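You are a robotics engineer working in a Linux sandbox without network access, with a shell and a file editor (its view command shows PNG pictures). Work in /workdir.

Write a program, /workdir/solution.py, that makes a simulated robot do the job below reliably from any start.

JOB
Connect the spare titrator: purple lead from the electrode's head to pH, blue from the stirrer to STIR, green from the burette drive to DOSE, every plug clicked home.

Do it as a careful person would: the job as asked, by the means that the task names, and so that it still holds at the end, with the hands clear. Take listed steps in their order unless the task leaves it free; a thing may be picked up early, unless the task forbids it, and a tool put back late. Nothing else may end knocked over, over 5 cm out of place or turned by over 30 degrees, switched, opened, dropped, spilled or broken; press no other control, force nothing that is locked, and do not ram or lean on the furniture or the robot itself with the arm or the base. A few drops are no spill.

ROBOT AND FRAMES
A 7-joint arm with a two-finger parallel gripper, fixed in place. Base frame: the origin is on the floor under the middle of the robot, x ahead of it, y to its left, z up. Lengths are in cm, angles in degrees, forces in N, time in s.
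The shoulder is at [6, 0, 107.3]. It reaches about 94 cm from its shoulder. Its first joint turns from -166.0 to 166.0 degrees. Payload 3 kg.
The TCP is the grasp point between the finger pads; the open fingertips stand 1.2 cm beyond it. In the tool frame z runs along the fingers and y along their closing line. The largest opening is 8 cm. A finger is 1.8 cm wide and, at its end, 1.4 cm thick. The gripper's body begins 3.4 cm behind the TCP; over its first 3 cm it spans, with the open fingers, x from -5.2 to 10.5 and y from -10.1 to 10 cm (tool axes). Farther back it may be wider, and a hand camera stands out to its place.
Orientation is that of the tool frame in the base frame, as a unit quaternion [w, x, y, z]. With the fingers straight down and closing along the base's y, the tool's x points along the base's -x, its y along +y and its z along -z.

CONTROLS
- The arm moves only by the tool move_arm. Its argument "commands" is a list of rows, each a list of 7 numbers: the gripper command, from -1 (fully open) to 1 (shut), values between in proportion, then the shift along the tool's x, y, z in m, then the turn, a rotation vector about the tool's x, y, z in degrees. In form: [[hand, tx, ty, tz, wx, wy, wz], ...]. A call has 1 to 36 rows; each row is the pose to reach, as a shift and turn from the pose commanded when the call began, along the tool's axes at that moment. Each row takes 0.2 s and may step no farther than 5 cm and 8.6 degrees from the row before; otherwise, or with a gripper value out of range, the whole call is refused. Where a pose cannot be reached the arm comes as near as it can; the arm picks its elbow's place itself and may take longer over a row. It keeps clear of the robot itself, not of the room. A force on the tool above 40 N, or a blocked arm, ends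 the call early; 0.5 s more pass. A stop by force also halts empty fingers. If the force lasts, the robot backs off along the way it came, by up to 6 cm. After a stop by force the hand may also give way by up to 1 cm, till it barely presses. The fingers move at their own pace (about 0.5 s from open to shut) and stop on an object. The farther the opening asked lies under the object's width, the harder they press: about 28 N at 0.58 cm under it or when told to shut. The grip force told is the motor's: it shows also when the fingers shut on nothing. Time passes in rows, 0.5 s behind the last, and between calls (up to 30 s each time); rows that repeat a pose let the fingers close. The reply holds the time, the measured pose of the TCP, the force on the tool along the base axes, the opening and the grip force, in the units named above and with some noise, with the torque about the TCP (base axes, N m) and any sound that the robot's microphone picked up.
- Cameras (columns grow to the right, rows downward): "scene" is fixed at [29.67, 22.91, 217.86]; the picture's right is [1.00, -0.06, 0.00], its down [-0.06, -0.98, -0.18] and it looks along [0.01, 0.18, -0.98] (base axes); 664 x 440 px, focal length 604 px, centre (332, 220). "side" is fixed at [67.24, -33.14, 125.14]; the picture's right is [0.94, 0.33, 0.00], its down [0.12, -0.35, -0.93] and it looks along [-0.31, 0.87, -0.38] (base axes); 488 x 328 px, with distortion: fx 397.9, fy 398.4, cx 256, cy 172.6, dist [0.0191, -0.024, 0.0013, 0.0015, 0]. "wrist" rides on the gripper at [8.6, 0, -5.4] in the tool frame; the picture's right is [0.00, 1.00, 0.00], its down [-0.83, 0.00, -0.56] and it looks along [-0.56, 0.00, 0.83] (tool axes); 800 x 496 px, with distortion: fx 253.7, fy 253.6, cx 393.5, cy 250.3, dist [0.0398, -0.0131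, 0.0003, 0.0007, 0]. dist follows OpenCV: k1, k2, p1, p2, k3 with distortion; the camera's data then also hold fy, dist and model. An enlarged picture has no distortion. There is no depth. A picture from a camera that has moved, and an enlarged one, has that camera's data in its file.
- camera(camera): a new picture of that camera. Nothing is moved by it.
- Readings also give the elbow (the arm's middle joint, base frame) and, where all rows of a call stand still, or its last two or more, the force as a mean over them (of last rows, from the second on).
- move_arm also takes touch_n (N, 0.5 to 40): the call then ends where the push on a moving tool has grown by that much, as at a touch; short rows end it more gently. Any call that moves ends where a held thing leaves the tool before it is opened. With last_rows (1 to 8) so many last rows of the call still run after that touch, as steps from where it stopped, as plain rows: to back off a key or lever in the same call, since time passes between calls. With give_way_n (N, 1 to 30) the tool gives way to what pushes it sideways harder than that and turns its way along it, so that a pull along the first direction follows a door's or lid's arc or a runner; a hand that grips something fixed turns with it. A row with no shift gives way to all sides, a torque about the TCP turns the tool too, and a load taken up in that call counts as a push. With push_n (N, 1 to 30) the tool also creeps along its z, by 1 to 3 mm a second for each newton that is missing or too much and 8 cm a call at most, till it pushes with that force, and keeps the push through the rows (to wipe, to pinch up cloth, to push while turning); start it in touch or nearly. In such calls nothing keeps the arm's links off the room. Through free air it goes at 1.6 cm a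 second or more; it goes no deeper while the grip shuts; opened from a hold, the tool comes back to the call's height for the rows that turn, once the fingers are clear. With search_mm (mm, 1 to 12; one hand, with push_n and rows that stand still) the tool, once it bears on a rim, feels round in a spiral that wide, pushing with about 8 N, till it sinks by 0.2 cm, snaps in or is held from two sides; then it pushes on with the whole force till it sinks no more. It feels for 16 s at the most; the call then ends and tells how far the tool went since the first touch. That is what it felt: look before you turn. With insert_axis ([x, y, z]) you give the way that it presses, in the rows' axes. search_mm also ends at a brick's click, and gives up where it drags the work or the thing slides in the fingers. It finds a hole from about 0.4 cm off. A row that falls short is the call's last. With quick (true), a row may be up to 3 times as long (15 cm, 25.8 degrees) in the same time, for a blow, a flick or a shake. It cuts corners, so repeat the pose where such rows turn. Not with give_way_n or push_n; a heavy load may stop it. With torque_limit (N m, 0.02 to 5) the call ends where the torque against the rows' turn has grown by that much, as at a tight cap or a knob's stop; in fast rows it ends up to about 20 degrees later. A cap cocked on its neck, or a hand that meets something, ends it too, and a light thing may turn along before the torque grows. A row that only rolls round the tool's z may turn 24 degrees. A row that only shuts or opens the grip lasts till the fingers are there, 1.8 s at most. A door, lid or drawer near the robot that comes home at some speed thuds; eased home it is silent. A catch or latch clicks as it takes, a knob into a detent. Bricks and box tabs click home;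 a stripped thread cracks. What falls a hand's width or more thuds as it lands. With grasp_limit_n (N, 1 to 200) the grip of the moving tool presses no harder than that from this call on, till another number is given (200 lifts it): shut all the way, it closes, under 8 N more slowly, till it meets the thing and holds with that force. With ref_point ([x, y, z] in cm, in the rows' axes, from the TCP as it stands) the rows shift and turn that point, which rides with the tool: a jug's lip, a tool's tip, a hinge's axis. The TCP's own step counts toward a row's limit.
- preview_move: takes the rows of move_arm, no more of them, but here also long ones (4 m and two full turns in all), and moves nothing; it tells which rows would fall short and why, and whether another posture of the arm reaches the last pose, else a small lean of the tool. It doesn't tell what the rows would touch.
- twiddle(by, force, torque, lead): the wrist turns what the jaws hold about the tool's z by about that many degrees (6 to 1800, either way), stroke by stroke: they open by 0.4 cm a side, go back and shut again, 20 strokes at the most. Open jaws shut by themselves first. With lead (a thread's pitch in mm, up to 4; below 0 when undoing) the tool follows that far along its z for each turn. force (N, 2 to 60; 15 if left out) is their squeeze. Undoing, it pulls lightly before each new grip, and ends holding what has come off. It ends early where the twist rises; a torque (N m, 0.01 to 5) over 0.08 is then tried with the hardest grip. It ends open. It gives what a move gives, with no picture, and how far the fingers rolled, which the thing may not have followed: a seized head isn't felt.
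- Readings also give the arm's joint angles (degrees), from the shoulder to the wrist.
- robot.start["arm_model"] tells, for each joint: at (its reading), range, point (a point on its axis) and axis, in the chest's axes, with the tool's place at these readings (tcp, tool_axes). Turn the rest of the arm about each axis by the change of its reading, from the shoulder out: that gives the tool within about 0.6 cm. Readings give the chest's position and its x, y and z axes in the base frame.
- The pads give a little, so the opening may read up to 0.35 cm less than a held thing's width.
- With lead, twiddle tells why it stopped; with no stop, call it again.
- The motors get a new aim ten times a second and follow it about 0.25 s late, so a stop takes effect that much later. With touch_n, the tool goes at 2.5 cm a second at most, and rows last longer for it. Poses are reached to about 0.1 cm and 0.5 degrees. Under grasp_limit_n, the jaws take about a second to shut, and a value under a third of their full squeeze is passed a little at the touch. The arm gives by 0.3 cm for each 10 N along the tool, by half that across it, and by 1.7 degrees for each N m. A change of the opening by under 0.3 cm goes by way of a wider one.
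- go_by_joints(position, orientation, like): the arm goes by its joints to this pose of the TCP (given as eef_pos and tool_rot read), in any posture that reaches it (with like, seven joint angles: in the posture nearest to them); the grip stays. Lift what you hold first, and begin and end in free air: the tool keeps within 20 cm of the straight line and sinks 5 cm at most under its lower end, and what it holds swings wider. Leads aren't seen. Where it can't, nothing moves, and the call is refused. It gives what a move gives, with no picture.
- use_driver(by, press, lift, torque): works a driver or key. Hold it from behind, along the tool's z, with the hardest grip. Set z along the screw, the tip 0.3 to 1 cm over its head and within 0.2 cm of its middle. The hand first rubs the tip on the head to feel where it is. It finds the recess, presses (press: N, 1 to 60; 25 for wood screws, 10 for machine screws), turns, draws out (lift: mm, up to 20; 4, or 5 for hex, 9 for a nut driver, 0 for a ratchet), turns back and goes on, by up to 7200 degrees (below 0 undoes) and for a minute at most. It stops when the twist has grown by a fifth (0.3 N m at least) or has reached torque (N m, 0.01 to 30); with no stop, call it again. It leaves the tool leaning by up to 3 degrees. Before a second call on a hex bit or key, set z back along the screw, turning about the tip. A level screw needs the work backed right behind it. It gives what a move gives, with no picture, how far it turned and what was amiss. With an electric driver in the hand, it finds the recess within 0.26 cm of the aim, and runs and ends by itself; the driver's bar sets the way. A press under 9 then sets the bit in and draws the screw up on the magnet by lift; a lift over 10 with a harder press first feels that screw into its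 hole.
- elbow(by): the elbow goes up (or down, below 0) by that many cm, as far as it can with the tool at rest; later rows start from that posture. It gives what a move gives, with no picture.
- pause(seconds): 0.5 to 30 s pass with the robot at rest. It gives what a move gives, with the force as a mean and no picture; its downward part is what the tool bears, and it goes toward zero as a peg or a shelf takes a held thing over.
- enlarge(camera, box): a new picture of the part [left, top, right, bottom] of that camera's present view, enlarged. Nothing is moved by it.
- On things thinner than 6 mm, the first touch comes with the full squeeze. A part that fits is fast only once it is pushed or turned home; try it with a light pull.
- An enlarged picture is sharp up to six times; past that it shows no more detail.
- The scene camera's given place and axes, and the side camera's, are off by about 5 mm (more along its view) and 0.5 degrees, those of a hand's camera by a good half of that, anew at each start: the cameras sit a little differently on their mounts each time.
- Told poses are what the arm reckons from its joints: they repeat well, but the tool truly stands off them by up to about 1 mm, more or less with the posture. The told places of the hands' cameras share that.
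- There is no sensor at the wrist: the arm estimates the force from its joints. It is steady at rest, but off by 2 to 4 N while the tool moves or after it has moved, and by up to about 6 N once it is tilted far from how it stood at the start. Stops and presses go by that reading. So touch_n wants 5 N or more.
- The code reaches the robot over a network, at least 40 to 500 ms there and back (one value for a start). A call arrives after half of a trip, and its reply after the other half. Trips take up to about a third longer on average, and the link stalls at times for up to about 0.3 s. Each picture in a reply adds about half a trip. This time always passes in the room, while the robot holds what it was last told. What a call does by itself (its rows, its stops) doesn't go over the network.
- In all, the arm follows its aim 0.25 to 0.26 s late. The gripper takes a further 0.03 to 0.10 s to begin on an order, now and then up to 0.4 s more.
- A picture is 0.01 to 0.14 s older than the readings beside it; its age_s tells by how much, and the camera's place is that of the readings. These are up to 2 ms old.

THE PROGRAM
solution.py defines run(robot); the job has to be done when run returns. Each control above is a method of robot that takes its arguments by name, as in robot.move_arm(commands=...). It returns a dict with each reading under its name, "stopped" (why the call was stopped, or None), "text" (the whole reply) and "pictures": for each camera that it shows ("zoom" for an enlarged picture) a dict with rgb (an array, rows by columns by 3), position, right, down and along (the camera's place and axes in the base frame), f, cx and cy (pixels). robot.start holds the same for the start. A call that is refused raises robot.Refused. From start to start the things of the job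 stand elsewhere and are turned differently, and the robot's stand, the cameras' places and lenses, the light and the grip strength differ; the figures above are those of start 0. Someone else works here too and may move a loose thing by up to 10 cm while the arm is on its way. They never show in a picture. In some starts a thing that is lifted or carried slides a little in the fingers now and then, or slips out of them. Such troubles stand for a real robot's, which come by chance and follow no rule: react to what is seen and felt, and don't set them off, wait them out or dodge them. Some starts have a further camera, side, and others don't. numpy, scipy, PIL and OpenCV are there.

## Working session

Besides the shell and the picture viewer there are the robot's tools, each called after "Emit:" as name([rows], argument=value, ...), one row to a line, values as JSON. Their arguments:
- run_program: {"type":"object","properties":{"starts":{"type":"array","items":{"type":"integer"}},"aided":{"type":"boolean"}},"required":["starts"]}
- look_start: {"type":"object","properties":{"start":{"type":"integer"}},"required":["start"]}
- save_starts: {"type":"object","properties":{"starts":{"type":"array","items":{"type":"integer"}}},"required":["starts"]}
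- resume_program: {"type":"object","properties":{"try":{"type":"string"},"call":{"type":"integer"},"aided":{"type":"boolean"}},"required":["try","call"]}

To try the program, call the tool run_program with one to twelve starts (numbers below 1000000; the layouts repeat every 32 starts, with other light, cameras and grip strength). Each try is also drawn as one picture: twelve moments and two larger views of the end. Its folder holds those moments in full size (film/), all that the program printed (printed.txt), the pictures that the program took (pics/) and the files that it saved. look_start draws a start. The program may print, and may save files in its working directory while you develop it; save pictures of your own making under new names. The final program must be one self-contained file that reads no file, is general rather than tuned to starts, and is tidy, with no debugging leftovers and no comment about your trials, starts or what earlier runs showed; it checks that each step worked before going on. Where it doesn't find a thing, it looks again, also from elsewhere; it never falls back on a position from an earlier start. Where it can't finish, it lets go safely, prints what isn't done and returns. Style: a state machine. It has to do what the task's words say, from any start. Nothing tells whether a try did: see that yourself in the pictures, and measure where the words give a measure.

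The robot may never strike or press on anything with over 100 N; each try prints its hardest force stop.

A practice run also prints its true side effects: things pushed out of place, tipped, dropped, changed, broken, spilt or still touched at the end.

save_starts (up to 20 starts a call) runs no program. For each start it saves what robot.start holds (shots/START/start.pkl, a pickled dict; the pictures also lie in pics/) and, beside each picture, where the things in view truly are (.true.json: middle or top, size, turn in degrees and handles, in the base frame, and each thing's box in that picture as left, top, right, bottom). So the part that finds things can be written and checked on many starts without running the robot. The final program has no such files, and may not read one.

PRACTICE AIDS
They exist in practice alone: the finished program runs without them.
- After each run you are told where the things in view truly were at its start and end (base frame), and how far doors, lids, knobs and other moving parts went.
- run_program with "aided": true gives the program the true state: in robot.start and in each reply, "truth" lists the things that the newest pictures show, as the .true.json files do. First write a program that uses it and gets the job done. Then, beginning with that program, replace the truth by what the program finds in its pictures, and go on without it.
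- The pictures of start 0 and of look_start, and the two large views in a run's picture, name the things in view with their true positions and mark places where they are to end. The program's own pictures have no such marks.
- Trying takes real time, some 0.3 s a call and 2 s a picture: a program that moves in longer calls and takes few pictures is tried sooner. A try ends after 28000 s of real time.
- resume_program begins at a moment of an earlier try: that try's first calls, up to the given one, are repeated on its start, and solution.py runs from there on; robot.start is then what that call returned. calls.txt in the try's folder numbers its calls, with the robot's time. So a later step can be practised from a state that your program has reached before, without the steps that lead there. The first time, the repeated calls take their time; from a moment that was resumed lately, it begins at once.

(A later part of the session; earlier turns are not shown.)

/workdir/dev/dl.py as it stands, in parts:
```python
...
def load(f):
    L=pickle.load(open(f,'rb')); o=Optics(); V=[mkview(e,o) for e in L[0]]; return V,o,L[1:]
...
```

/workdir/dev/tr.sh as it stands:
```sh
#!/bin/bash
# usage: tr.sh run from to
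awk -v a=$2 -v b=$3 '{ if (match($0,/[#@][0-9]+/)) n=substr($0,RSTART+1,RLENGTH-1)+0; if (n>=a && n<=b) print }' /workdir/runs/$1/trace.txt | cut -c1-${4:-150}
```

```bash
cd /workdir && dev/tr.sh 040_start104 186 285 230
```

```text
   #186 t278 move 2 u-0.00 v2.51 z5.74 h0 F [-1, 0, -3] w 2.82 [-46, 81, 71, 144, -129, 56, 66]   
   #187 t279 move 2 u0.03 v2.96 z11.23 h1 F [1, -1, -2] w 2.82 [-50, 78, 79, 148, -121, 58, 63]   
choose @187 STIR 
check @187 STIR 
   #188 t281 move 7 u-9.03 v3.99 z27.04 h0 F [2, 0, -1] w 2.82 [-53, 71, 105, 131, -66, 88, 35]   
     refit_socket [-0.02, 0.05, -0.11] [0.0, 0.0, 0.0]
     fit_seated_plug blue [-0.02, 0.01, 0.0] [8.2, 0.8, 0.4]
choose @189 STIR 
locate @189 the burette drive 
   #190 t283 move 2 u-9.04 v9.98 z26.92 h-0 F [1, 1, -1] w 2.82 [-63, 73, 110, 141, -65, 89, 36]   
measure @191 the burette drive green u-26.33 v18.33 z0.65 h-94
   #192 t287 move 13 u-24.75 v18.24 z19.69 h-93 F [1, 1, -2] w 2.31 [-90, 66, 100, 148, -73, 77, 108]   
     fit_lying_plug u-26.29 v18.28 z0.65 h-94 dip 0.1 seen 0.96
grasp @193 the burette drive 
   #194 t289 move 4 u-23.87 v19.16 z3.99 h-94 F [1, 1, -2] w 2.31 [-84, 99, 74, 156, -131, 104, 119]   
     fit_lying_plug u-26.28 v18.30 z0.66 h-94 dip 0.5 seen 0.92
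   #196 t290 move 1 u-23.88 v19.17 z3.97 h-94 F [1, 1, -2] w 2.31 [-84, 99, 74, 156, -131, 104, 119]   
   #197 t291 move 7 u-23.94 v18.66 z3.24 h-93 F [1, 1, -2] w 2.31 [-83, 99, 73, 154, -132, 104, 119]   
   #198 t292 move 2 u-23.94 v18.66 z3.25 h-93 F [1, 1, -2] w 3.81 [-83, 99, 73, 154, -132, 104, 119]   
   #199 t294 move 2 u-23.91 v18.79 z8.22 h-93 F [2, 0, -2] w 3.81 [-83, 98, 81, 157, -123, 107, 118]   
locate @199 the burette drive 
   #200 t297 move 16 u-13.99 v9.96 z27.00 h-0 F [1, 0, -2] w 3.81 [-64, 80, 109, 138, -69, 95, 31]   
measure @201 the burette drive green u-26.30 v18.36 z0.65 h-94
   #202 t302 move 13 u-24.91 v18.23 z19.69 h-94 F [2, 1, -1] w 2.31 [-88, 74, 100, 148, -77, 84, 109]   
     fit_lying_plug u-26.27 v18.26 z0.65 h-94 dip 0.0 seen 1.00
grasp @203 the burette drive 
   #204 t304 move 4 u-23.80 v19.11 z4.05 h-93 F [2, 0, -2] w 2.31 [-84, 99, 73, 156, -132, 104, 119]   
     fit_lying_plug u-26.27 v18.28 z0.65 h-94 dip 0.8 seen 0.94
   #206 t305 move 1 u-23.83 v19.13 z4.03 h-93 F [2, 0, -2] w 2.31 [-84, 99, 73, 156, -132, 104, 119]   
   #207 t306 move 7 u-23.92 v18.70 z3.23 h-93 F [1, 0, -2] w 2.31 [-83, 99, 73, 154, -132, 104, 118]   
   #208 t307 move 2 u-23.92 v18.70 z3.24 h-94 F [1, 0, -2] w 3.81 [-83, 99, 73, 154, -132, 104, 118]   
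   #209 t308 move 2 u-23.92 v18.75 z8.22 h-93 F [2, 0, -2] w 3.81 [-83, 98, 81, 156, -123, 107, 118]   
     plan_rake plug u-26.27 v18.28 z0.65 h-94 -> NONE
     plan_rake plug u-26.27 v18.28 z0.65 h-94 -> NONE
locate @209 the burette drive 
   #210 t312 move 16 u-13.97 v9.92 z27.01 h0 F [1, 1, -2] w 3.81 [-64, 81, 109, 138, -70, 96, 32]   
measure @211 the burette drive green u-26.26 v18.35 z0.65 h-94
   #212 t316 move 13 u-24.67 v18.29 z19.60 h-94 F [1, 1, -2] w 2.31 [-88, 76, 101, 148, -78, 85, 110]   
     fit_lying_plug u-26.25 v18.26 z0.65 h-94 dip 0.0 seen 0.94
grasp @213 the burette drive 
   #214 t318 move 4 u-23.80 v19.09 z4.01 h-94 F [2, 1, -2] w 2.31 [-83, 99, 74, 156, -131, 105, 119]   
     fit_lying_plug u-26.25 v18.25 z0.67 h-93 dip 1.0 seen 0.90
   #216 t320 move 1 u-23.74 v18.17 z2.76 h-93 F [1, 1, -2] w 2.31 [-82, 99, 72, 153, -132, 103, 118]   
   #217 t321 move 7 u-23.75 v18.16 z2.20 h-93 F [1, 1, -2] w 2.31 [-81, 99, 71, 153, -132, 103, 119]   
   #218 t322 move 2 u-23.74 v18.17 z2.20 h-93 F [1, 1, -2] w 3.81 [-81, 99, 71, 153, -132, 102, 118]   
   #219 t323 move 2 u-23.73 v18.21 z7.23 h-93 F [2, 0, -2] w 3.81 [-82, 97, 80, 156, -124, 105, 118]   
locate @219 the burette drive 
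   #220 t327 move 16 u-14.04 v9.90 z26.96 h-0 F [0, 1, -2] w 3.81 [-64, 82, 109, 138, -70, 96, 32]   
measure @221 the burette drive green u-26.31 v18.34 z0.65 h-94
   #222 t331 move 13 u-24.78 v18.30 z19.62 h-94 F [1, 0, -1] w 2.31 [-88, 77, 101, 148, -79, 86, 110]   
     fit_lying_plug u-26.27 v18.25 z0.65 h-94 dip 0.0 seen 1.00
grasp @223 the burette drive 
   #224 t334 move 4 u-23.63 v19.06 z4.01 h-93 F [1, 0, -2] w 2.31 [-83, 99, 74, 156, -131, 104, 119]   
     fit_lying_plug u-26.27 v18.28 z0.64 h-94 dip 0.7 seen 0.96
   #226 t335 move 1 u-23.63 v19.06 z4.01 h-93 F [1, 0, -2] w 2.31 [-83, 99, 74, 156, -131, 104, 119]   
   #227 t336 move 7 u-23.92 v18.68 z3.22 h-93 F [1, 0, -2] w 2.31 [-83, 99, 73, 154, -132, 103, 118]   
   #228 t337 move 2 u-23.92 v18.68 z3.21 h-93 F [1, 0, -2] w 3.81 [-83, 99, 73, 154, -132, 103, 118]   
   #229 t338 move 2 u-23.86 v18.68 z8.22 h-93 F [1, 0, -2] w 3.81 [-83, 98, 81, 156, -123, 106, 118]   
     plan_rake plug u-26.27 v18.28 z0.64 h-94 -> NONE
     plan_rake plug u-26.27 v18.28 z0.64 h-94 -> NONE
locate @229 the burette drive 
   #230 t343 move 16 u-14.11 v9.94 z26.93 h0 F [0, 1, -2] w 3.81 [-64, 82, 109, 138, -70, 97, 32]   
measure @231 the burette drive green u-26.29 v18.34 z0.65 h-94
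   #232 t347 move 13 u-24.78 v18.30 z19.67 h-94 F [1, 1, -1] w 2.31 [-88, 78, 101, 148, -79, 87, 110]   
     fit_lying_plug u-26.27 v18.26 z0.65 h-94 dip 0.0 seen 0.98
grasp @233 the burette drive 
   #234 t349 move 4 u-23.78 v19.21 z4.09 h-94 F [1, 1, -1] w 2.31 [-83, 99, 74, 156, -130, 105, 119]   
     fit_lying_plug u-26.26 v18.27 z0.66 h-94 dip 0.9 seen 0.90
   #236 t350 move 1 u-23.81 v19.21 z4.08 h-94 F [1, 1, -1] w 2.31 [-83, 99, 74, 156, -130, 105, 119]   
   #237 t351 move 7 u-23.84 v18.69 z3.27 h-93 F [1, 1, -1] w 2.31 [-83, 99, 73, 154, -131, 104, 119]   
   #238 t352 move 2 u-23.85 v18.70 z3.27 h-93 F [0, 1, -1] w 3.81 [-83, 99, 73, 154, -131, 104, 119]   
   #239 t353 move 2 u-23.80 v18.75 z8.32 h-93 F [1, -1, -2] w 3.81 [-82, 97, 82, 156, -123, 106, 119]   
locate @239 the burette drive 
   #240 t357 move 16 u-14.03 v9.94 z26.96 h-0 F [1, 1, -2] w 3.81 [-64, 82, 109, 138, -70, 97, 32]   
measure @241 the burette drive green u-26.33 v18.37 z0.65 h-95
   #242 t361 move 13 u-24.82 v18.24 z19.68 h-95 F [1, 1, -1] w 2.31 [-87, 77, 101, 148, -79, 87, 111]   
     fit_lying_plug u-26.25 v18.23 z0.65 h-94 dip -0.0 seen 0.96
grasp @243 the burette drive 
   #244 t363 move 4 u-23.87 v19.08 z4.05 h-94 F [2, 0, -2] w 2.31 [-83, 99, 74, 156, -131, 105, 119]   
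     fit_lying_plug u-26.24 v18.23 z0.68 h-93 dip 0.7 seen 0.88
   #246 t364 move 1 u-23.80 v18.62 z3.37 h-93 F [2, 0, -2] w 2.31 [-82, 99, 73, 154, -132, 104, 119]   
   #247 t366 move 7 u-23.82 v18.19 z1.67 h-93 F [3, 1, -2] w 2.31 [-81, 99, 71, 153, -133, 102, 119]   
   #248 t368 move 2 u-23.81 v18.18 z1.67 h-93 F [3, 1, -2] w 1.63 [-81, 99, 71, 153, -133, 102, 119]   
carry @248 the burette drive 
   #249 t372 move 17 u-22.42 v4.64 z10.10 h-1 F [0, -1, -2] w 1.63 [-72, 81, 76, 138, -107, 50, 28]   
aim @249 the burette drive 
     fit_held_plug [0.18, 0.02, 0.02] [-0.0, -1.8, 0.3]
     refit_socket [0.02, 0.02, -0.0] [0.0, 0.0, 0.0]
   #252 t374 move 4 u-22.46 v3.91 z6.00 h-1 F [0, 0, -1] w 1.63 [-68, 83, 72, 135, -110, 50, 29]   
insert @252 the burette drive 
   #253 t375 move 4 u-22.53 v3.19 z6.03 h-1 F [-4, -1, -1] w 1.63 [-66, 83, 72, 134, -110, 50, 29]   
   #254 t378 move 12 u-22.50 v2.35 z6.02 h-1 F [-23, 2, 1] w 1.65 [-64, 80, 71, 132, -107, 48, 30] snap  
   #255 t379 move 1 u-22.50 v2.36 z6.00 h-1 F [-5, 0, 0] w 1.63 [-64, 80, 71, 132, -108, 47, 30]   
release @255 the burette drive 
   #256 t381 move 2 u-22.50 v2.37 z6.00 h-1 F [-1, 0, -1] w 3.23 [-64, 80, 71, 132, -108, 47, 30]   
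   #257 t382 move 2 u-22.50 v2.77 z11.56 h-1 F [0, 1, 0] w 3.23 [-67, 76, 78, 135, -101, 50, 29]   
choose @257 the burette drive 
check @257 the burette drive 
   #258 t384 move 7 u-31.48 v3.94 z27.02 h1 F [1, 1, -1] w 3.23 [-63, 64, 96, 114, -63, 84, 6]   
     refit_socket [-0.03, 0.02, -0.08] [0.0, 0.0, 0.0]
     fit_seated_plug green [0.01, -0.01, -0.02] [2.0, -0.0, 0.2]
choose @259 the burette drive 
locate @259 DOSE 
   #260 t386 move 6 u-13.97 v9.99 z26.82 h-0 F [0, 0, -2] w 3.23 [-71, 64, 108, 140, -60, 81, 26]   
measure @261 DOSE green u14.00 v15.06 z0.65 h86
   #262 t390 move 13 u12.50 v14.94 z19.73 h86 F [1, 0, -2] w 2.33 [-42, 71, 101, 153, -70, 73, -20]   
     fit_lying_plug u13.83 v15.00 z0.65 h85 dip 0.1 seen 1.00
grasp @263 DOSE 
   #264 t392 move 4 u11.31 v16.30 z4.09 h85 F [1, 1, -2] w 2.33 [-49, 82, 62, 154, -96, 45, -32]   
     fit_lying_plug u13.83 v14.98 z0.63 h84 dip 0.9 seen 0.80
   #266 t393 move 1 u11.25 v15.21 z2.69 h84 F [0, 1, -2] w 2.33 [-46, 83, 61, 151, -98, 44, -31]   
   #267 t395 move 7 u11.22 v15.21 z1.52 h84 F [1, 0, -1] w 2.33 [-45, 84, 60, 150, -100, 44, -30]   
   #268 t396 move 2 u11.22 v15.21 z1.53 h84 F [1, 1, -2] w 1.63 [-45, 84, 60, 150, -100, 44, -30]   
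carry @268 DOSE 
   #269 t398 move 18 u8.40 v13.95 z15.01 h70 F [2, 0, -2] w 0.0 [-59, 77, 83, 159, -83, 48, -20]  stopped in row 7: the held thing left the tool; the commande 
   #270 t400 move 2 u8.44 v13.97 z15.02 h70 F [1, 0, -2] w 3.19 [-59, 77, 83, 159, -83, 48, -20]   
locate @270 DOSE 
   #271 t403 move 12 u8.49 v10.01 z26.99 h-0 F [-1, 0, -2] w 3.19 [-49, 49, 112, 143, -49, 70, 50]   
measure @272 DOSE green u14.29 v14.44 z0.65 h85
   #273 t406 move 13 u12.89 v14.57 z19.66 h85 F [1, 1, -2] w 2.31 [-41, 66, 101, 152, -67, 69, -21]   
     fit_lying_plug u14.17 v14.38 z0.65 h85 dip -0.0 seen 0.96
grasp @274 DOSE 
   #275 t408 move 4 u11.58 v15.65 z4.08 h85 F [0, 0, -1] w 2.31 [-46, 79, 62, 153, -94, 41, -31]   
     fit_lying_plug u14.20 v14.41 z0.63 h85 dip -1.7 seen 0.79
   #277 t409 move 1 u11.54 v14.55 z2.60 h85 F [1, 0, -2] w 2.31 [-44, 82, 60, 150, -94, 40, -33]   
   #278 t411 move 7 u11.62 v14.70 z1.54 h85 F [1, 0, 0] w 2.31 [-43, 82, 58, 149, -96, 39, -33]   
   #279 t412 move 2 u11.62 v14.70 z1.54 h85 F [1, 0, -1] w 1.65 [-43, 82, 58, 149, -96, 39, -33]   
carry @279 DOSE 
   #280 t417 move 18 u-4.95 v4.83 z10.05 h1 F [0, 0, -1] w 1.65 [-57, 73, 76, 149, -121, 50, 59]   
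aim @280 DOSE 
     fit_held_plug [0.32, -0.01, 0.09] [-0.0, 1.1, 0.1]
     refit_socket [-0.05, -0.0, 0.02] [0.0, 0.0, 0.0]
   #283 t419 move 4 u-5.00 v4.21 z5.87 h-0 F [-1, 0, -1] w 1.65 [-53, 76, 69, 146, -128, 49, 63]   
insert @283 DOSE 
   #284 t420 move 3 u-5.00 v3.48 z5.90 h-1 F [-1, 0, -1] w 1.65 [-52, 76, 70, 144, -127, 49, 62]   
   #285 t423 move 12 u-5.01 v2.63 z5.92 h-0 F [-16, 0, -2] w 1.65 [-51, 77, 70, 143, -126, 50, 62] snap  
```

View /workdir/runs/040_start104/film.png

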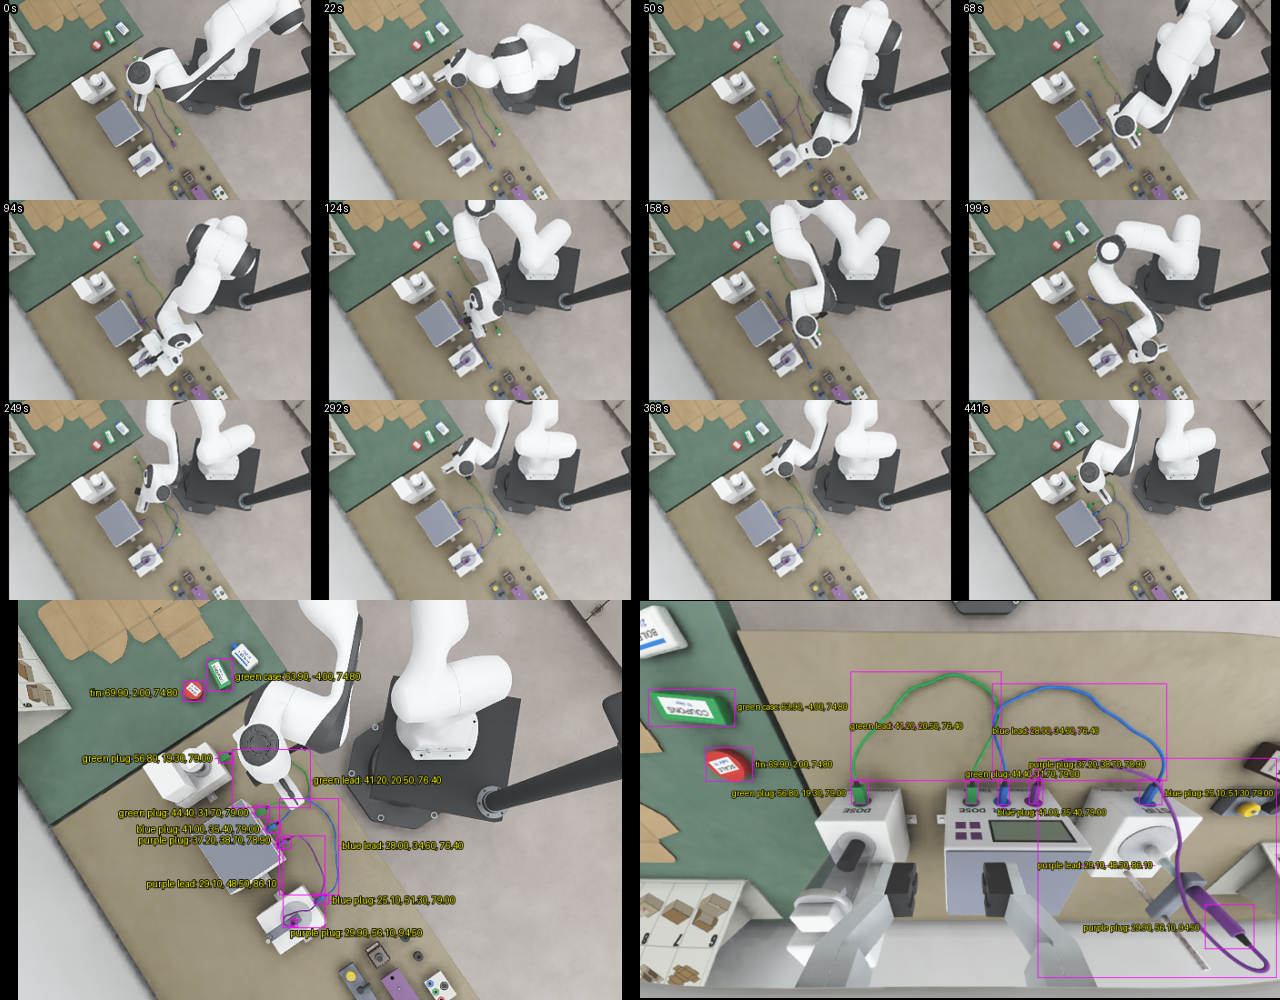

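```bash
cd /workdir && cat src/70_arm.py src/65_hand.py
```

```text
# ---------------------------------------------------------------- the arm

SHOULDER_X = 6.0


class Arm:
    """Moves the hand through poses and takes pictures with it."""

    def __init__(self, robot):
        self.robot, self.optics, self.asked_opening = robot, Optics(), 8.0
        self.sounds = ""
        self.note(robot.start)
        self.wide = View(robot.start["pictures"]["wrist"], self.tool, self.opening, self.optics)

    def note(self, reply):
        w, x, y, z = reply["tool_rot"]
        self.tool = Pose(reply["eef_pos"], Rotation.from_quat([x, y, z, w]).as_matrix())
        self.opening = reply["grip_width"]
        self.stopped = bool(reply.get("stopped"))
        self.sounds += str(reply.get("heard", ""))

    def heard(self, sound):
        """Whether a sound was heard since it was last asked for."""
        heard, self.sounds = sound in self.sounds, self.sounds.replace(sound, "")
        return heard

    def rows(self, poses):
        """The poses as rows of a call that begins where the hand is."""
        steps = [self.tool.inverse() * pose for pose in poses]
        grip = float(np.clip(1 - self.asked_opening / 4, -1, 1))
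        return [[grip, *(step.p / 100).tolist(), *rotation_vector(step.R).tolist()] for step in steps]

    def move(self, *stations, step=4.6, turn=8.2, **options):
        """Goes through the stations in straight lines; returns whether nothing stopped it."""
        path = []
        for last, station in zip((self.tool, *stations), stations):
            steps = max(np.linalg.norm(station.p - last.p) / step,
                        np.linalg.norm(rotation_vector(last.R.T @ station.R)) / turn)
            path += between(last, station, int(np.ceil(steps - 1e-3)))
        while path:
            count = 1
            while count < min(36, len(path)) and np.linalg.norm(rotation_vector(self.tool.R.T @ path[count].R)) < 165:
                count += 1
            self.note(self.robot.move_arm(commands=self.rows(path[:count]), **options))
            if self.stopped or np.linalg.norm(self.tool.p - path[count - 1].p) > 0.9:
                return False
            path = path[count:]
        return True

    def lower(self, goal):
        """Comes down on a pose from above, gently at the end; stops where the fingers touch something."""
        self.move(goal.shifted(1.2 * UP))
        self.move(*(goal.shifted(height * UP) for height in (0.9, 0.6, 0.36, 0.2, 0.1, 0.04, 0)), touch_n=8)

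    def drag(self, start, end, wary):
        """Draws a cable along a stroke. A wary hand goes slowly; where a lead comes taut, it stops and gives slack."""
        if not wary:
            self.move(start, end, step=1.0)
        elif not self.move(start, end, step=0.4, touch_n=10):
            way_back = start.p - self.tool.p
            way_back *= 2 / max(np.linalg.norm(way_back), 2)
            self.move(self.tool.shifted(0.25 * UP), self.tool.shifted(0.5 * UP + way_back), step=1.0)

    def change_posture(self, goal, swivel):
        """Goes to a pose in free air with the wrist bent the way that leaves it most room; stays put if it can't."""
        bearing = np.degrees(np.arctan2(goal.p[1], goal.p[0] - SHOULDER_X))
        roll = wrap(bearing - np.degrees(np.arctan2(-goal.R[0, 1], goal.R[1, 1])) + 45) - 45
        x, y, z, w = Rotation.from_matrix(goal.R).as_quat().tolist()
        with suppress(self.robot.Refused):
            self.note(self.robot.go_by_joints(position=goal.p.tolist(), orientation=[w, x, y, z],
                                              like=[bearing - swivel, -10, swivel, 140, 0, 50, roll]))

    def set_opening(self, opening):
        self.asked_opening = opening
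        self.note(self.robot.move_arm(commands=self.rows([self.tool] * 2)))

    def press(self, goal, force, step):
        """Creeps toward a pose until the push has grown by force, and takes the load off; tells if it got there."""
        arrived = self.move(goal, step=step, touch_n=force)
        if arrived and np.linalg.norm(self.tool.p - goal.p) > 0.2:
            self.move(self.tool.shifted(self.tool.p - goal.p))
        return arrived

    def feel_in(self, direction, force, width):
        """Presses along a direction while feeling round (width in mm) for a hole."""
        self.note(self.robot.move_arm(commands=self.rows([self.tool] * 3), push_n=force, search_mm=width,
                                      insert_axis=(direction @ self.tool.R).tolist()))

    def look(self):
        picture = self.robot.camera(camera="wrist")["pictures"]["wrist"]
        self.wide = View(picture, self.tool, self.opening, self.optics)
        return self.wide

    def zoom(self, points, margin):
        """An enlarged picture of the part of the present view that holds the points, with a margin in cm."""
        wide = self.wide
        points = wide.tool(self.tool.local(np.atleast_2d(points)))
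        pixels = wide.project(points)
        half = np.ptp(pixels, axis=0) / 2 + margin * wide.scale(points[0])
        half = wide.size * np.clip(np.max(half / wide.size), 1 / 12, 0.45)
        middle = np.clip((pixels.min(axis=0) + pixels.max(axis=0)) / 2, half + 1, wide.size - half - 1)
        box = np.round(np.concatenate([middle - half, middle + half])).astype(int).tolist()
        picture = self.robot.enlarge(camera="wrist", box=box)["pictures"]["zoom"]
        return View(picture, self.tool, self.opening, self.optics)


# ---------------------------------------------------------------- planning for the hand

GRASP_BACK = 2.6      # from a plug's front face to the TCP
GRASP_SPARE = 0.6     # how much wider than the plug the fingers come down: too little for a cable to get between
SKEW_SLIP = 0.013     # how far a plug slides forward for each degree that the shutting fingers turn it
LOW_GAP = 0.14        # from the bench to the fingertips, for a deep grip or to catch a cable
HIGH_GAP = 0.44       # and where they are to pass over cables
SAFE_INLAND = 3.0     # a plug nearer than this to the bench's edge is in danger of falling
FINGER_THICKNESS = 1.4
RAKE_REACH = 26.0     # how far from a plug its cable is raked or pinched at the most
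LEAD_LENGTH = 54.0    # from one plug's front to the other's, at the most
TOW_OPENING, TOW_LIFT, TOW_LENGTH = 1.6, 1.5, 8.0
TOW_RELEASE = 5.0     # wide enough for a cable not to stay on a pad


def prism(profile, half_width):
    """Points on a part of the hand that has this profile in the tool's x and z."""
    corners = np.array(profile, float)
    rim = np.vstack([np.linspace(a, b, int(np.linalg.norm(b - a)) + 1, endpoint=False)
                     for a, b in zip(corners, np.roll(corners, -1, axis=0))])
    across = np.linspace(-half_width, half_width, int(2.5 * half_width) + 2)
    return np.array([[x, y, z] for y in across for x, z in rim])


HAND_FRONT = prism([(-5.2, -4.65), (-2.9, -4.65), (-2.9, -8.4), (-5.2, -8.4)], 1.4)
HAND = np.vstack([HAND_FRONT,
                  prism([(-1.7, -3.4), (1.7, -3.4), (3.0, -11), (-3.0, -11)], 10.1),
                  prism([(-4.6, -11), (4.6, -11), (4.6, -22), (-4.6, -22)], 9.0),
                  prism([(7.45, -6.2), (9.45, -4.85), (11.1, -7.0), (9.1, -8.5), (3.0, -10.0)], 1.3)])
FINGER_PROFILE = [(-0.86, 0.95), (-0.6, 1.2), (0.6, 1.2), (0.86, 0.95), (1.0, -3.4), (-1.0, -3.4)]


@lru_cache
def hand_points(opening, closing=False):
    """Points on the hand; when it is closing, also on all that its fingers pass through."""
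    if closing:
        return np.vstack([HAND, prism(FINGER_PROFILE, opening / 2 + FINGER_THICKNESS)])
    finger = prism(FINGER_PROFILE, FINGER_THICKNESS / 2)
    return np.vstack([HAND] + [finger + [0, side * (opening + FINGER_THICKNESS) / 2, 0] for side in (-1, 1)])


def tip_drop(lean):
    """How far the fingertips reach below the TCP."""
    return max(z * np.cos(np.radians(lean)) + x * np.sin(np.radians(lean)) for x, z in FINGER_PROFILE) + 0.03


def hand_at(frame, out, side, height, lean, heading=0.0):
    """A pose of the hand before the devices."""
    return frame * Pose([-out, side, height], level_axes(heading) @ hand_axes(lean))


def grasp_of(plug, colour, lean, back=GRASP_BACK):
    """The hand's pose for holding a plug."""
    return plug * Pose([-back, 0, LOW_GAP + tip_drop(lean) - SHAPES[colour].height / 2], hand_axes(lean))


# A way to take a lying plug: the hand's lean, its skew to the plug, how far back it holds it,
# whether it takes no heed of the plug's dip, and whether it comes from the pin's end.
Way = namedtuple("Way", "lean skew back level backward")
WAYS_TO_MOVE = [Way(lean, skew, back + SKEW_SLIP * skew, True, backward)
                for backward in (False, True) for back in (1.7, 0.8, 2.4)
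                for skew in (0, 15, 30, 40, 48, 55) for lean in (10, 26) if back == 1.7 or skew <= 30]
EASY_WAYS_TO_MOVE = [way for way in WAYS_TO_MOVE if way.skew <= 30 and not way.backward]


def ways_to_plug_in(lean):
    return [Way(lean, skew, GRASP_BACK, level, False) for skew in (0, 8, 16, 24) for level in (False, True)]


class Grip:
    """The hand's pose and opening for taking a plug. Fingers that come down askew turn it into line as they shut."""

    def __init__(self, bench, plug, way, cables):
        lying = Pose(plug.pose.p, level_axes(plug.pose.heading)) if way.level else plug.pose
        lying = turned_round(lying) if way.backward else lying
        slant, skew = np.radians(way.skew), -np.copysign(way.skew, bench.heading(lying))
        aligned = lying * Pose([SKEW_SLIP * way.skew - way.back, 0, 0], level_axes(skew)) * Pose([way.back, 0, 0])
        self.way = way
        self.opening = SHAPES[plug.colour].width / np.cos(slant) + 1.8 * np.tan(slant) + GRASP_SPARE
        self.aligned = turned_round(aligned) if way.backward else aligned
        sweep = np.linspace(-1, 1, 41) * (self.opening / 2 + FINGER_THICKNESS + 0.1)
        swept = aligned([[x - way.back, y, 0] for x in (-0.5, 0, 0.5, 1) for y in sweep])
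        gap = HIGH_GAP if cables is not None and cables[bench.chart.cells(swept)].any() else LOW_GAP
        pose = grasp_of(aligned, plug.colour, way.lean, way.back)
        lowest = pose([[x, 0, z] for x, z in FINGER_PROFILE])[:, 2].min() - bench.frame.p[2]
        self.pose = pose.shifted(max(gap - lowest, 0) * UP)


def plan_grip(bench, heights, plug, ways, cables=None):
    """A grip in the first of these ways that the hand has room for, or None."""
    for way in ways:
        grip = Grip(bench, plug, way, cables)
        points = grip.pose(hand_points(round(grip.opening, 1), closing=True))
        if bench.heading(grip.pose) > -125 and bench.clears(heights, points):
            return grip
    return None


def elbow_room(bench, plug):
    """The cells that have to be free of other plugs before a plug is drawn out from the devices."""
    chart, out = bench.chart, bench.out(plug.middle)
    beside = np.abs(chart.y - bench.frame.local(plug.middle)[1]) < 5.2
    return beside & (-chart.x > out) & (-chart.x < max(out, 8) + 5)


def plan_spot(bench, view, plug, others, taboo, held):
    """The nearest pose in which to lay a plug so that it is safe and can be taken for its socket, or None.

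    It is laid with its pin turned toward the devices, and with room for its cable to swing it back.
    """
    chart, heights, cables = bench.chart, bench.heights(0.8, others), bench.cables(view, plug)
    x, y, _ = bench.frame.local(plug.middle)
    heading, spots = bench.heading(plug.pose), []
    lying = lambda place, angle: bench.frame * Pose([*place, 0.65], level_axes(angle)) * Pose(-BODY_MIDDLE)
    for dx, dy in itertools.product(np.arange(-10, 8.0), np.arange(-10, 11.0)):
        cell = chart.cells(bench.frame([x + dx, y + dy, 0]))
        if bench.inland[cell] > SAFE_INLAND + 1.7 and not taboo[cell]:
            limit = np.interp(-x - dx, [10, 14], [62, 90])
            spot = lying((x + dx, y + dy), np.clip(heading, -limit, limit))
            under = cables[chart.cells(spot([[a, b, 0] for a in (-3, -2, -1, 0) for b in np.arange(-2, 2.1, 0.25)]))]
            stretch = dy * np.sin(np.radians(heading))
            crowding = sum(max(6 - np.linalg.norm(other.middle - spot(BODY_MIDDLE)), 0) for other in others)
            cost = np.hypot(dx, dy) + max(2 * stretch, -0.5 * stretch) + 2.5 * under.any() + 2 * crowding
            spots.append((cost, (x + dx, y + dy), spot))

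    def takeable(place, limit):
        swung = lying(place, np.copysign(min(abs(heading) + 10, limit), heading))
        return plan_grip(bench, heights, Loose(plug.colour, swung), ways_to_plug_in(29.5))

    nearest, most = None, np.inf
    for cost, place, spot in sorted(spots, key=lambda spot: spot[0]):
        if cost > most:
            break
        if bench.clears(heights, (spot * held.inverse())(hand_points(4.0, closing=True))) and takeable(place, 98):
            if takeable(place, 125):
                return spot
            if nearest is None:
                nearest, most = spot, cost + 4
    return nearest


def between(start, end, count):
    """Poses spread evenly along a straight move."""
    spin = rotation_vector(start.R.T @ end.R)
    shares = np.arange(1, count + 1) / count
    return [Pose(start.p + (end.p - start.p) * share, start.R @ rotation(spin * share)) for share in shares]


# A move of the fingers that draws a cable; it is wary where it may pull at a connected lead.
Stroke = namedtuple("Stroke", "opening start end wary")
# How a raking finger may be set down: its cost, the room it leaves to the cable, and the hand's lean.
RAKE_STANCES = ((0, 0.8, 27), (1.5, 0.4, 27), (3, 0.4, 33))


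def rake_starts(bench, heights, lead):
    """Poses in which a fingertip stands right behind a lead, as (cost, opening, pose, index of the lead's point)."""
    radii = np.interp(TRACE_STEP * np.arange(len(lead)) - BODY_LENGTH, [0, SLEEVE_LENGTH], [1.1, CABLE_RADIUS])
    for index in range(2, len(lead) - 2, 2):
        run = lead[index + 2] - lead[index - 2]
        if abs(run[1]) < 0.6 * np.linalg.norm(run):
            continue
        nearby = np.abs(np.arange(len(lead)) - index) < 9
        for opening, finger in ((0.0, 0), (3.0, -1), (3.0, 1), (7.6, -1), (7.6, 1)):
            touched = nearby & (np.abs(lead[:, 1] - lead[index, 1]) < (0.8 if finger else 1.5))
            innermost = np.max(lead[touched, 0] + radii[touched])
            for (cost, spare, lean), heading in itertools.product(RAKE_STANCES, (0, -15, 15)):
                tip = hand_at(bench.frame, -innermost - spare, lead[index, 1], LOW_GAP + tip_drop(lean), lean, heading)
                pose = tip * Pose([0, -finger * (opening + FINGER_THICKNESS) / 2, 0])
                if bench.clears(heights, pose(hand_points(opening))):
                    yield cost + abs(heading) / 6 + opening / 5, opening, pose, index
                    break


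def raked(bench, plug, hook, reach):
    """Where a plug will lie when its lead, at reach from its front, is drawn out to hook (bench x and y)."""
    heading = bench.heading(plug.pose)
    angle = max(90 - 6 * (reach - 4), 25)
    angle = np.copysign(min(angle, abs(heading)) if reach > 4 else angle, heading)
    chord = level_axes((angle + np.copysign(90, heading)) / 2 if reach > 4 else angle)[:2, 0]
    return Loose(plug.colour, bench.frame * Pose([*(hook + reach * chord), 0.65], level_axes(angle)))


def plan_rake(bench, view, plug, others, earlier, margin):
    """A stroke of the fingertips that draws a plug to where it can be taken, or None.

    It keeps the fingertips off cables, other plugs and connected leads, and away from the starts of earlier strokes.
    """
    chart, outward = bench.chart, -bench.frame.R[:, 0]
    crowded, fixed = bench.heights(margin, others), bench.heights(margin)
    roomy = np.maximum(bench.heights(0.9), crowded)
    lead, cables = bench.trace_lead(view, plug.colour, plug.pose, RAKE_REACH), bench.leads(view, CABLE_RADIUS)
    connected = np.zeros(chart.shape, bool)
    for colour in {socket.colour for socket in bench.sockets if socket.plugged} - {plug.colour}:
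        connected |= chart.grown(chart.coloured(view, colour, CABLE_RADIUS), 1.2)
    best, least = None, np.inf
    for cost, opening, start, index in rake_starts(bench, crowded, lead):
        tips = start([[0.6, side * (opening / 2 + y), 1.2] for side in (-1, 1) for y in (0.1, 0.7, 1.3)])
        gaps = bench.frame.local(tips)[:, None, :2] - lead
        caught = np.flatnonzero(np.any((np.abs(gaps[..., 1]) < 0.3) & (np.abs(gaps[..., 0] - 1.5) < 1.5), axis=0))
        index = min([index, *caught])
        reach = TRACE_STEP * index
        cost += (0.6 * abs(reach - 6.5) + 6 * np.any(cables[chart.cells(tips)])
                 + 5 * sum(np.linalg.norm(start.p - pose.p) < 2 for pose in earlier))
        slack, points = bench.frame.local(start.p)[0] - lead[index, 0], hand_points(opening)
        for length in np.arange(1.0, bench.depth - 5.5 + bench.frame.local(start.p)[0], 1.0):
            end = start.shifted(length * outward)
            if cost + 0.2 * length > least or not bench.clears(fixed, end(points)):
                break
            if length > slack + 2:
                goal = raked(bench, plug, lead[index] - [length - slack + 0.7, 0], reach)
                doubt = 0 if plan_grip(bench, roomy, goal, EASY_WAYS_TO_MOVE) else 8 + 0.5 * abs(bench.out(end.p) - 14)
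                snags = connected[chart.cells(np.linspace(tips, tips + length * outward, 16))].any()
                total = cost + 0.2 * length + doubt + 6 * snags + 3 * (not bench.clears(crowded, end(points)))
                if total < least:
                    best, least = Stroke(opening, start, end, snags), total
    return best


def plan_tow(bench, view, colour, lead, others, anchored):
    """A pinch and short pull that draws the beginning of a traced lead toward the open, or None.

    The rest of the lead is left slack if it is anchored in a socket, and else isn't pushed toward the bench's edge.
    """
    chart, heights, points = bench.chart, bench.heights(0.3, others), hand_points(TOW_OPENING, closing=True)
    foreign = np.any([chart.coloured(view, other, CABLE_RADIUS) for other in HUES if other != colour], axis=0)
    inland = lambda places: bench.inland[chart.cells(bench.frame(np.column_stack([places, 0 * places[:, 0]])))].min()
    last, tows = min(len(lead) * TRACE_STEP - (16 if anchored else 2), RAKE_REACH), []
    for index, skew in itertools.product(range(11, int(last / TRACE_STEP), 2), (0, 25)):
        hook, rest, heading = lead[index], lead[index:], heading_of(lead[index - 2] - lead[index + 2])
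        heading = wrap(heading + 180) if abs(heading) > 110 else heading
        heading -= np.copysign(skew, heading)
        start = hand_at(bench.frame, -hook[0], hook[1], LOW_GAP + tip_drop(10), 10, heading)
        under = start([[x, y, 1.2] for x in (-0.6, 0, 0.6) for y in np.linspace(-2.2, 2.2, 31)])
        if foreign[chart.cells(under)].any() or not bench.clears(heights, start(points)):
            continue
        for pull in polygon(TOW_LENGTH, 24):
            goal = hook + pull
            drawn = np.linalg.norm(goal - lead[0]) - TRACE_STEP * index
            if anchored:
                safe = np.linalg.norm(goal - rest[-1]) < 0.8 * TRACE_STEP * len(rest)
            else:
                safe = inland(rest + pull) >= np.clip(inland(rest), 1.5, SAFE_INLAND)
            if safe and drawn > 2 and 9 < -goal[0] < bench.depth - 5:
                cost = 0.4 * abs(goal[0] + 13) + 0.05 * index + 0.04 * skew - drawn
                tows.append((cost, start, start.shifted(bench.frame.R[:, :2] @ pull)))
    for _, start, end in sorted(tows, key=lambda tow: tow[0]):
        halfway = between(start, end, 2)[0].shifted(TOW_LIFT * UP)
        if bench.clears(heights, np.vstack([halfway(points), end(hand_points(TOW_RELEASE, closing=True))])):
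            return Stroke(TOW_OPENING, start, end, True)
    return None


def plan_route(bench, start, goal, points, floor):
    """Stations from one pose of the hand to another: the lowest clear way, at floor's height or more."""
    heights, frame = bench.heights(0.7) + 0.5, bench.frame
    clutter = bench.chart.grown(bench.clutter, 0.6) * CLUTTER_HEIGHT

    def moved(pose, out, height):
        x, y, z = frame.local(pose.p)
        return Pose(frame([min(x, -out), y, max(z, height)]), pose.R)

    heading = np.mean([bench.heading(pose) for pose in (start, goal)])
    lean = np.mean([np.degrees(np.arctan2(-pose.R[2, 0], -pose.R[2, 2])) for pose in (start, goal)])
    halfway = frame.R @ level_axes(heading) @ hand_axes(lean)
    for height, out in itertools.product([floor] + [h for h in (16, 22, 28, 34) if h > floor], (-np.inf, 8, 13)):
        over_start, over_goal = moved(start, -np.inf, height), moved(goal, -np.inf, height)
        first, last = moved(start, out, height), moved(goal, out, height)
        middle = Pose((first.p + last.p) / 2, halfway)
        across = between(first, middle, 10) + between(middle, last, 10)
        out_and_in = between(over_start, first, 6) + between(over_goal, last, 6)
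        if (all(bench.clears(heights, pose(points)) for pose in across)
                and all(bench.clears(clutter, pose(points)) for pose in out_and_in)):
            break
    return [over_start, first, middle, last, over_goal, goal]
```

```bash
cd /workdir && ls runs/040_start104 && sed -n '192,200p' runs/040_start104/calls.txt | cut -c1-600; grep -l "short" runs/0[2-4]*/printed.txt | head -30; grep -n "out of reach" dev/*.py | head; python3 - <<'E'
import pickle
s=pickle.load(open('shots/0/start.pkl','rb'))
print(s.keys()); print(s['arm_model'])
E
```

```text
calls.txt
film
film.png
log.pkl
pics
printed.txt
solution.py
states.pkl
trace.txt
192 286.8 s move_arm
193 286.9 s enlarge
194 289.2 s move_arm
195 289.3 s enlarge
196 290.3 s move_arm
197 291.3 s move_arm
198 292.5 s move_arm
199 293.5 s move_arm
200 297.4 s move_arm
runs/020_start8/printed.txt
runs/021_start11/printed.txt
runs/021_start4/printed.txt
runs/021_start5/printed.txt
runs/021_start8/printed.txt
runs/022_start8/printed.txt
runs/024_start17/printed.txt
runs/026_start13/printed.txt
runs/026_start4/printed.txt
runs/026_start9/printed.txt
runs/027_start43/printed.txt
runs/027_start46/printed.txt
runs/028_start47/printed.txt
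runs/028_start52/printed.txt
runs/028_start53/printed.txt
runs/028_start57/printed.txt
runs/030_start69/printed.txt
runs/031_start72/printed.txt
runs/031_start78/printed.txt
runs/035_start81/printed.txt
runs/035_start82/printed.txt
runs/039_start89/printed.txt
runs/040_start104/printed.txt
dev/trace.py:22:                if any('out of reach' in x for x in r): NOTES.append('#%d short'%CALLS[0])
dict_keys(['stopped', 'text', 'clock', 'eef_pos', 'tool_rot', 'ft_force', 'ft_torque', 'grip_width', 'grip_force', 'joint angles', 'elbow', 'chest position', 'chest axes', 'pictures', 'arm_model'])
{'at': [3.16, -31.08, 1.18, 148.54, 0.67, 62.53, 3.88], 'range': [[-164.0, 164.0], [-99.0, 99.0], [-164.0, 164.0], [6.0, 174.0], [-164.0, 164.0], [-33.0, 179.0], [-209.0, 119.0]], 'point': [[6.0, 0.0, 0.0], [6.0, 0.0, 0.0], [-10.29, -0.9, 27.06], [-3.24, -0.34, 31.32], [34.54, 2.31, 20.93], [34.54, 2.31, 20.93], [43.32, 2.9, 10.23]], 'axis': [[0.0, 0.0, 1.0], [-0.0552, 0.9985, 0.0], [-0.5155, -0.0285, 0.8564], [-0.0728, 0.9973, -0.0106], [0.8853, 0.0597, -0.4612], [-0.0674, 0.9977, -0.0002], [0.0001, -0.0002, -1.0]], 'slides': [False, False, False, False, False, False, False], 'tcp': [43.32, 2.89, 0.23], 'tool_axes': [[-1.0, 0.0002, -0.0001], [0.0002, 1.0, -0.0002], [0.0001, -0.0002, -1.0]]}
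```

```bash
cd /workdir && for f in $(grep -l "short" runs/0[1-4]*/printed.txt); do echo -n "$f: "; grep -o "[a-z]*([^)]*short[^)]*)" $f | tr '\n' ' '; echo; done
```

```text
runs/020_start8/printed.txt: 
runs/021_start11/printed.txt: gra(#48 short;#49 short) 
runs/021_start4/printed.txt: (#114 short;JOINTS) loc(#256 short;JOINTS) 
runs/021_start5/printed.txt: (#162 short;JOINTS) 
runs/021_start8/printed.txt: (#70 limit at 40 N;#71 short) loc(#73 short;JOINTS) 
runs/022_start8/printed.txt: 
runs/024_start17/printed.txt: (#120 short;#121 short;JOINTS) 
runs/026_start13/printed.txt: mea(#74 short;JOINTS) 
runs/026_start4/printed.txt: gra(#35 short;JOINTS) 
runs/026_start9/printed.txt: loc(#168 short;#170 short;JOINTS) 
runs/027_start43/printed.txt: loc(#171 short;JOINTS) gra(#181 short) 
runs/027_start46/printed.txt: (#70 short;JOINTS) 
runs/028_start47/printed.txt: loc(#83 short;#84 short;JOINTS) 
runs/028_start52/printed.txt: loc(#46 short;#48 short;JOINTS) 
runs/028_start53/printed.txt: mea(#119 short;JOINTS) 
runs/028_start57/printed.txt: loc(#31 short;#32 short;#33 short;JOINTS) (#185 short;JOINTS) (#209 short;JOINTS) 
runs/030_start69/printed.txt: gra(#134 short;JOINTS) 
runs/031_start72/printed.txt: mea(#38 short;#39 short;JOINTS) (#80 short) (#86 touch;#87 short) mea(#179 short;#180 short;JOINTS) 
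runs/031_start78/printed.txt: (#70 short;JOINTS) 
runs/035_start81/printed.txt: gra(#179 short;JOINTS) 
runs/035_start82/printed.txt: (#75 short;#76 short;JOINTS) 
runs/039_start89/printed.txt: (#202 short;JOINTS) (#226 short;JOINTS) 
runs/040_start104/printed.txt: gra(#196 short;#197 short) gra(#206 short;#207 short) gra(#217 short) gra(#226 short;#227 short) gra(#236 short;#237 short) gra(#246 short) 
```

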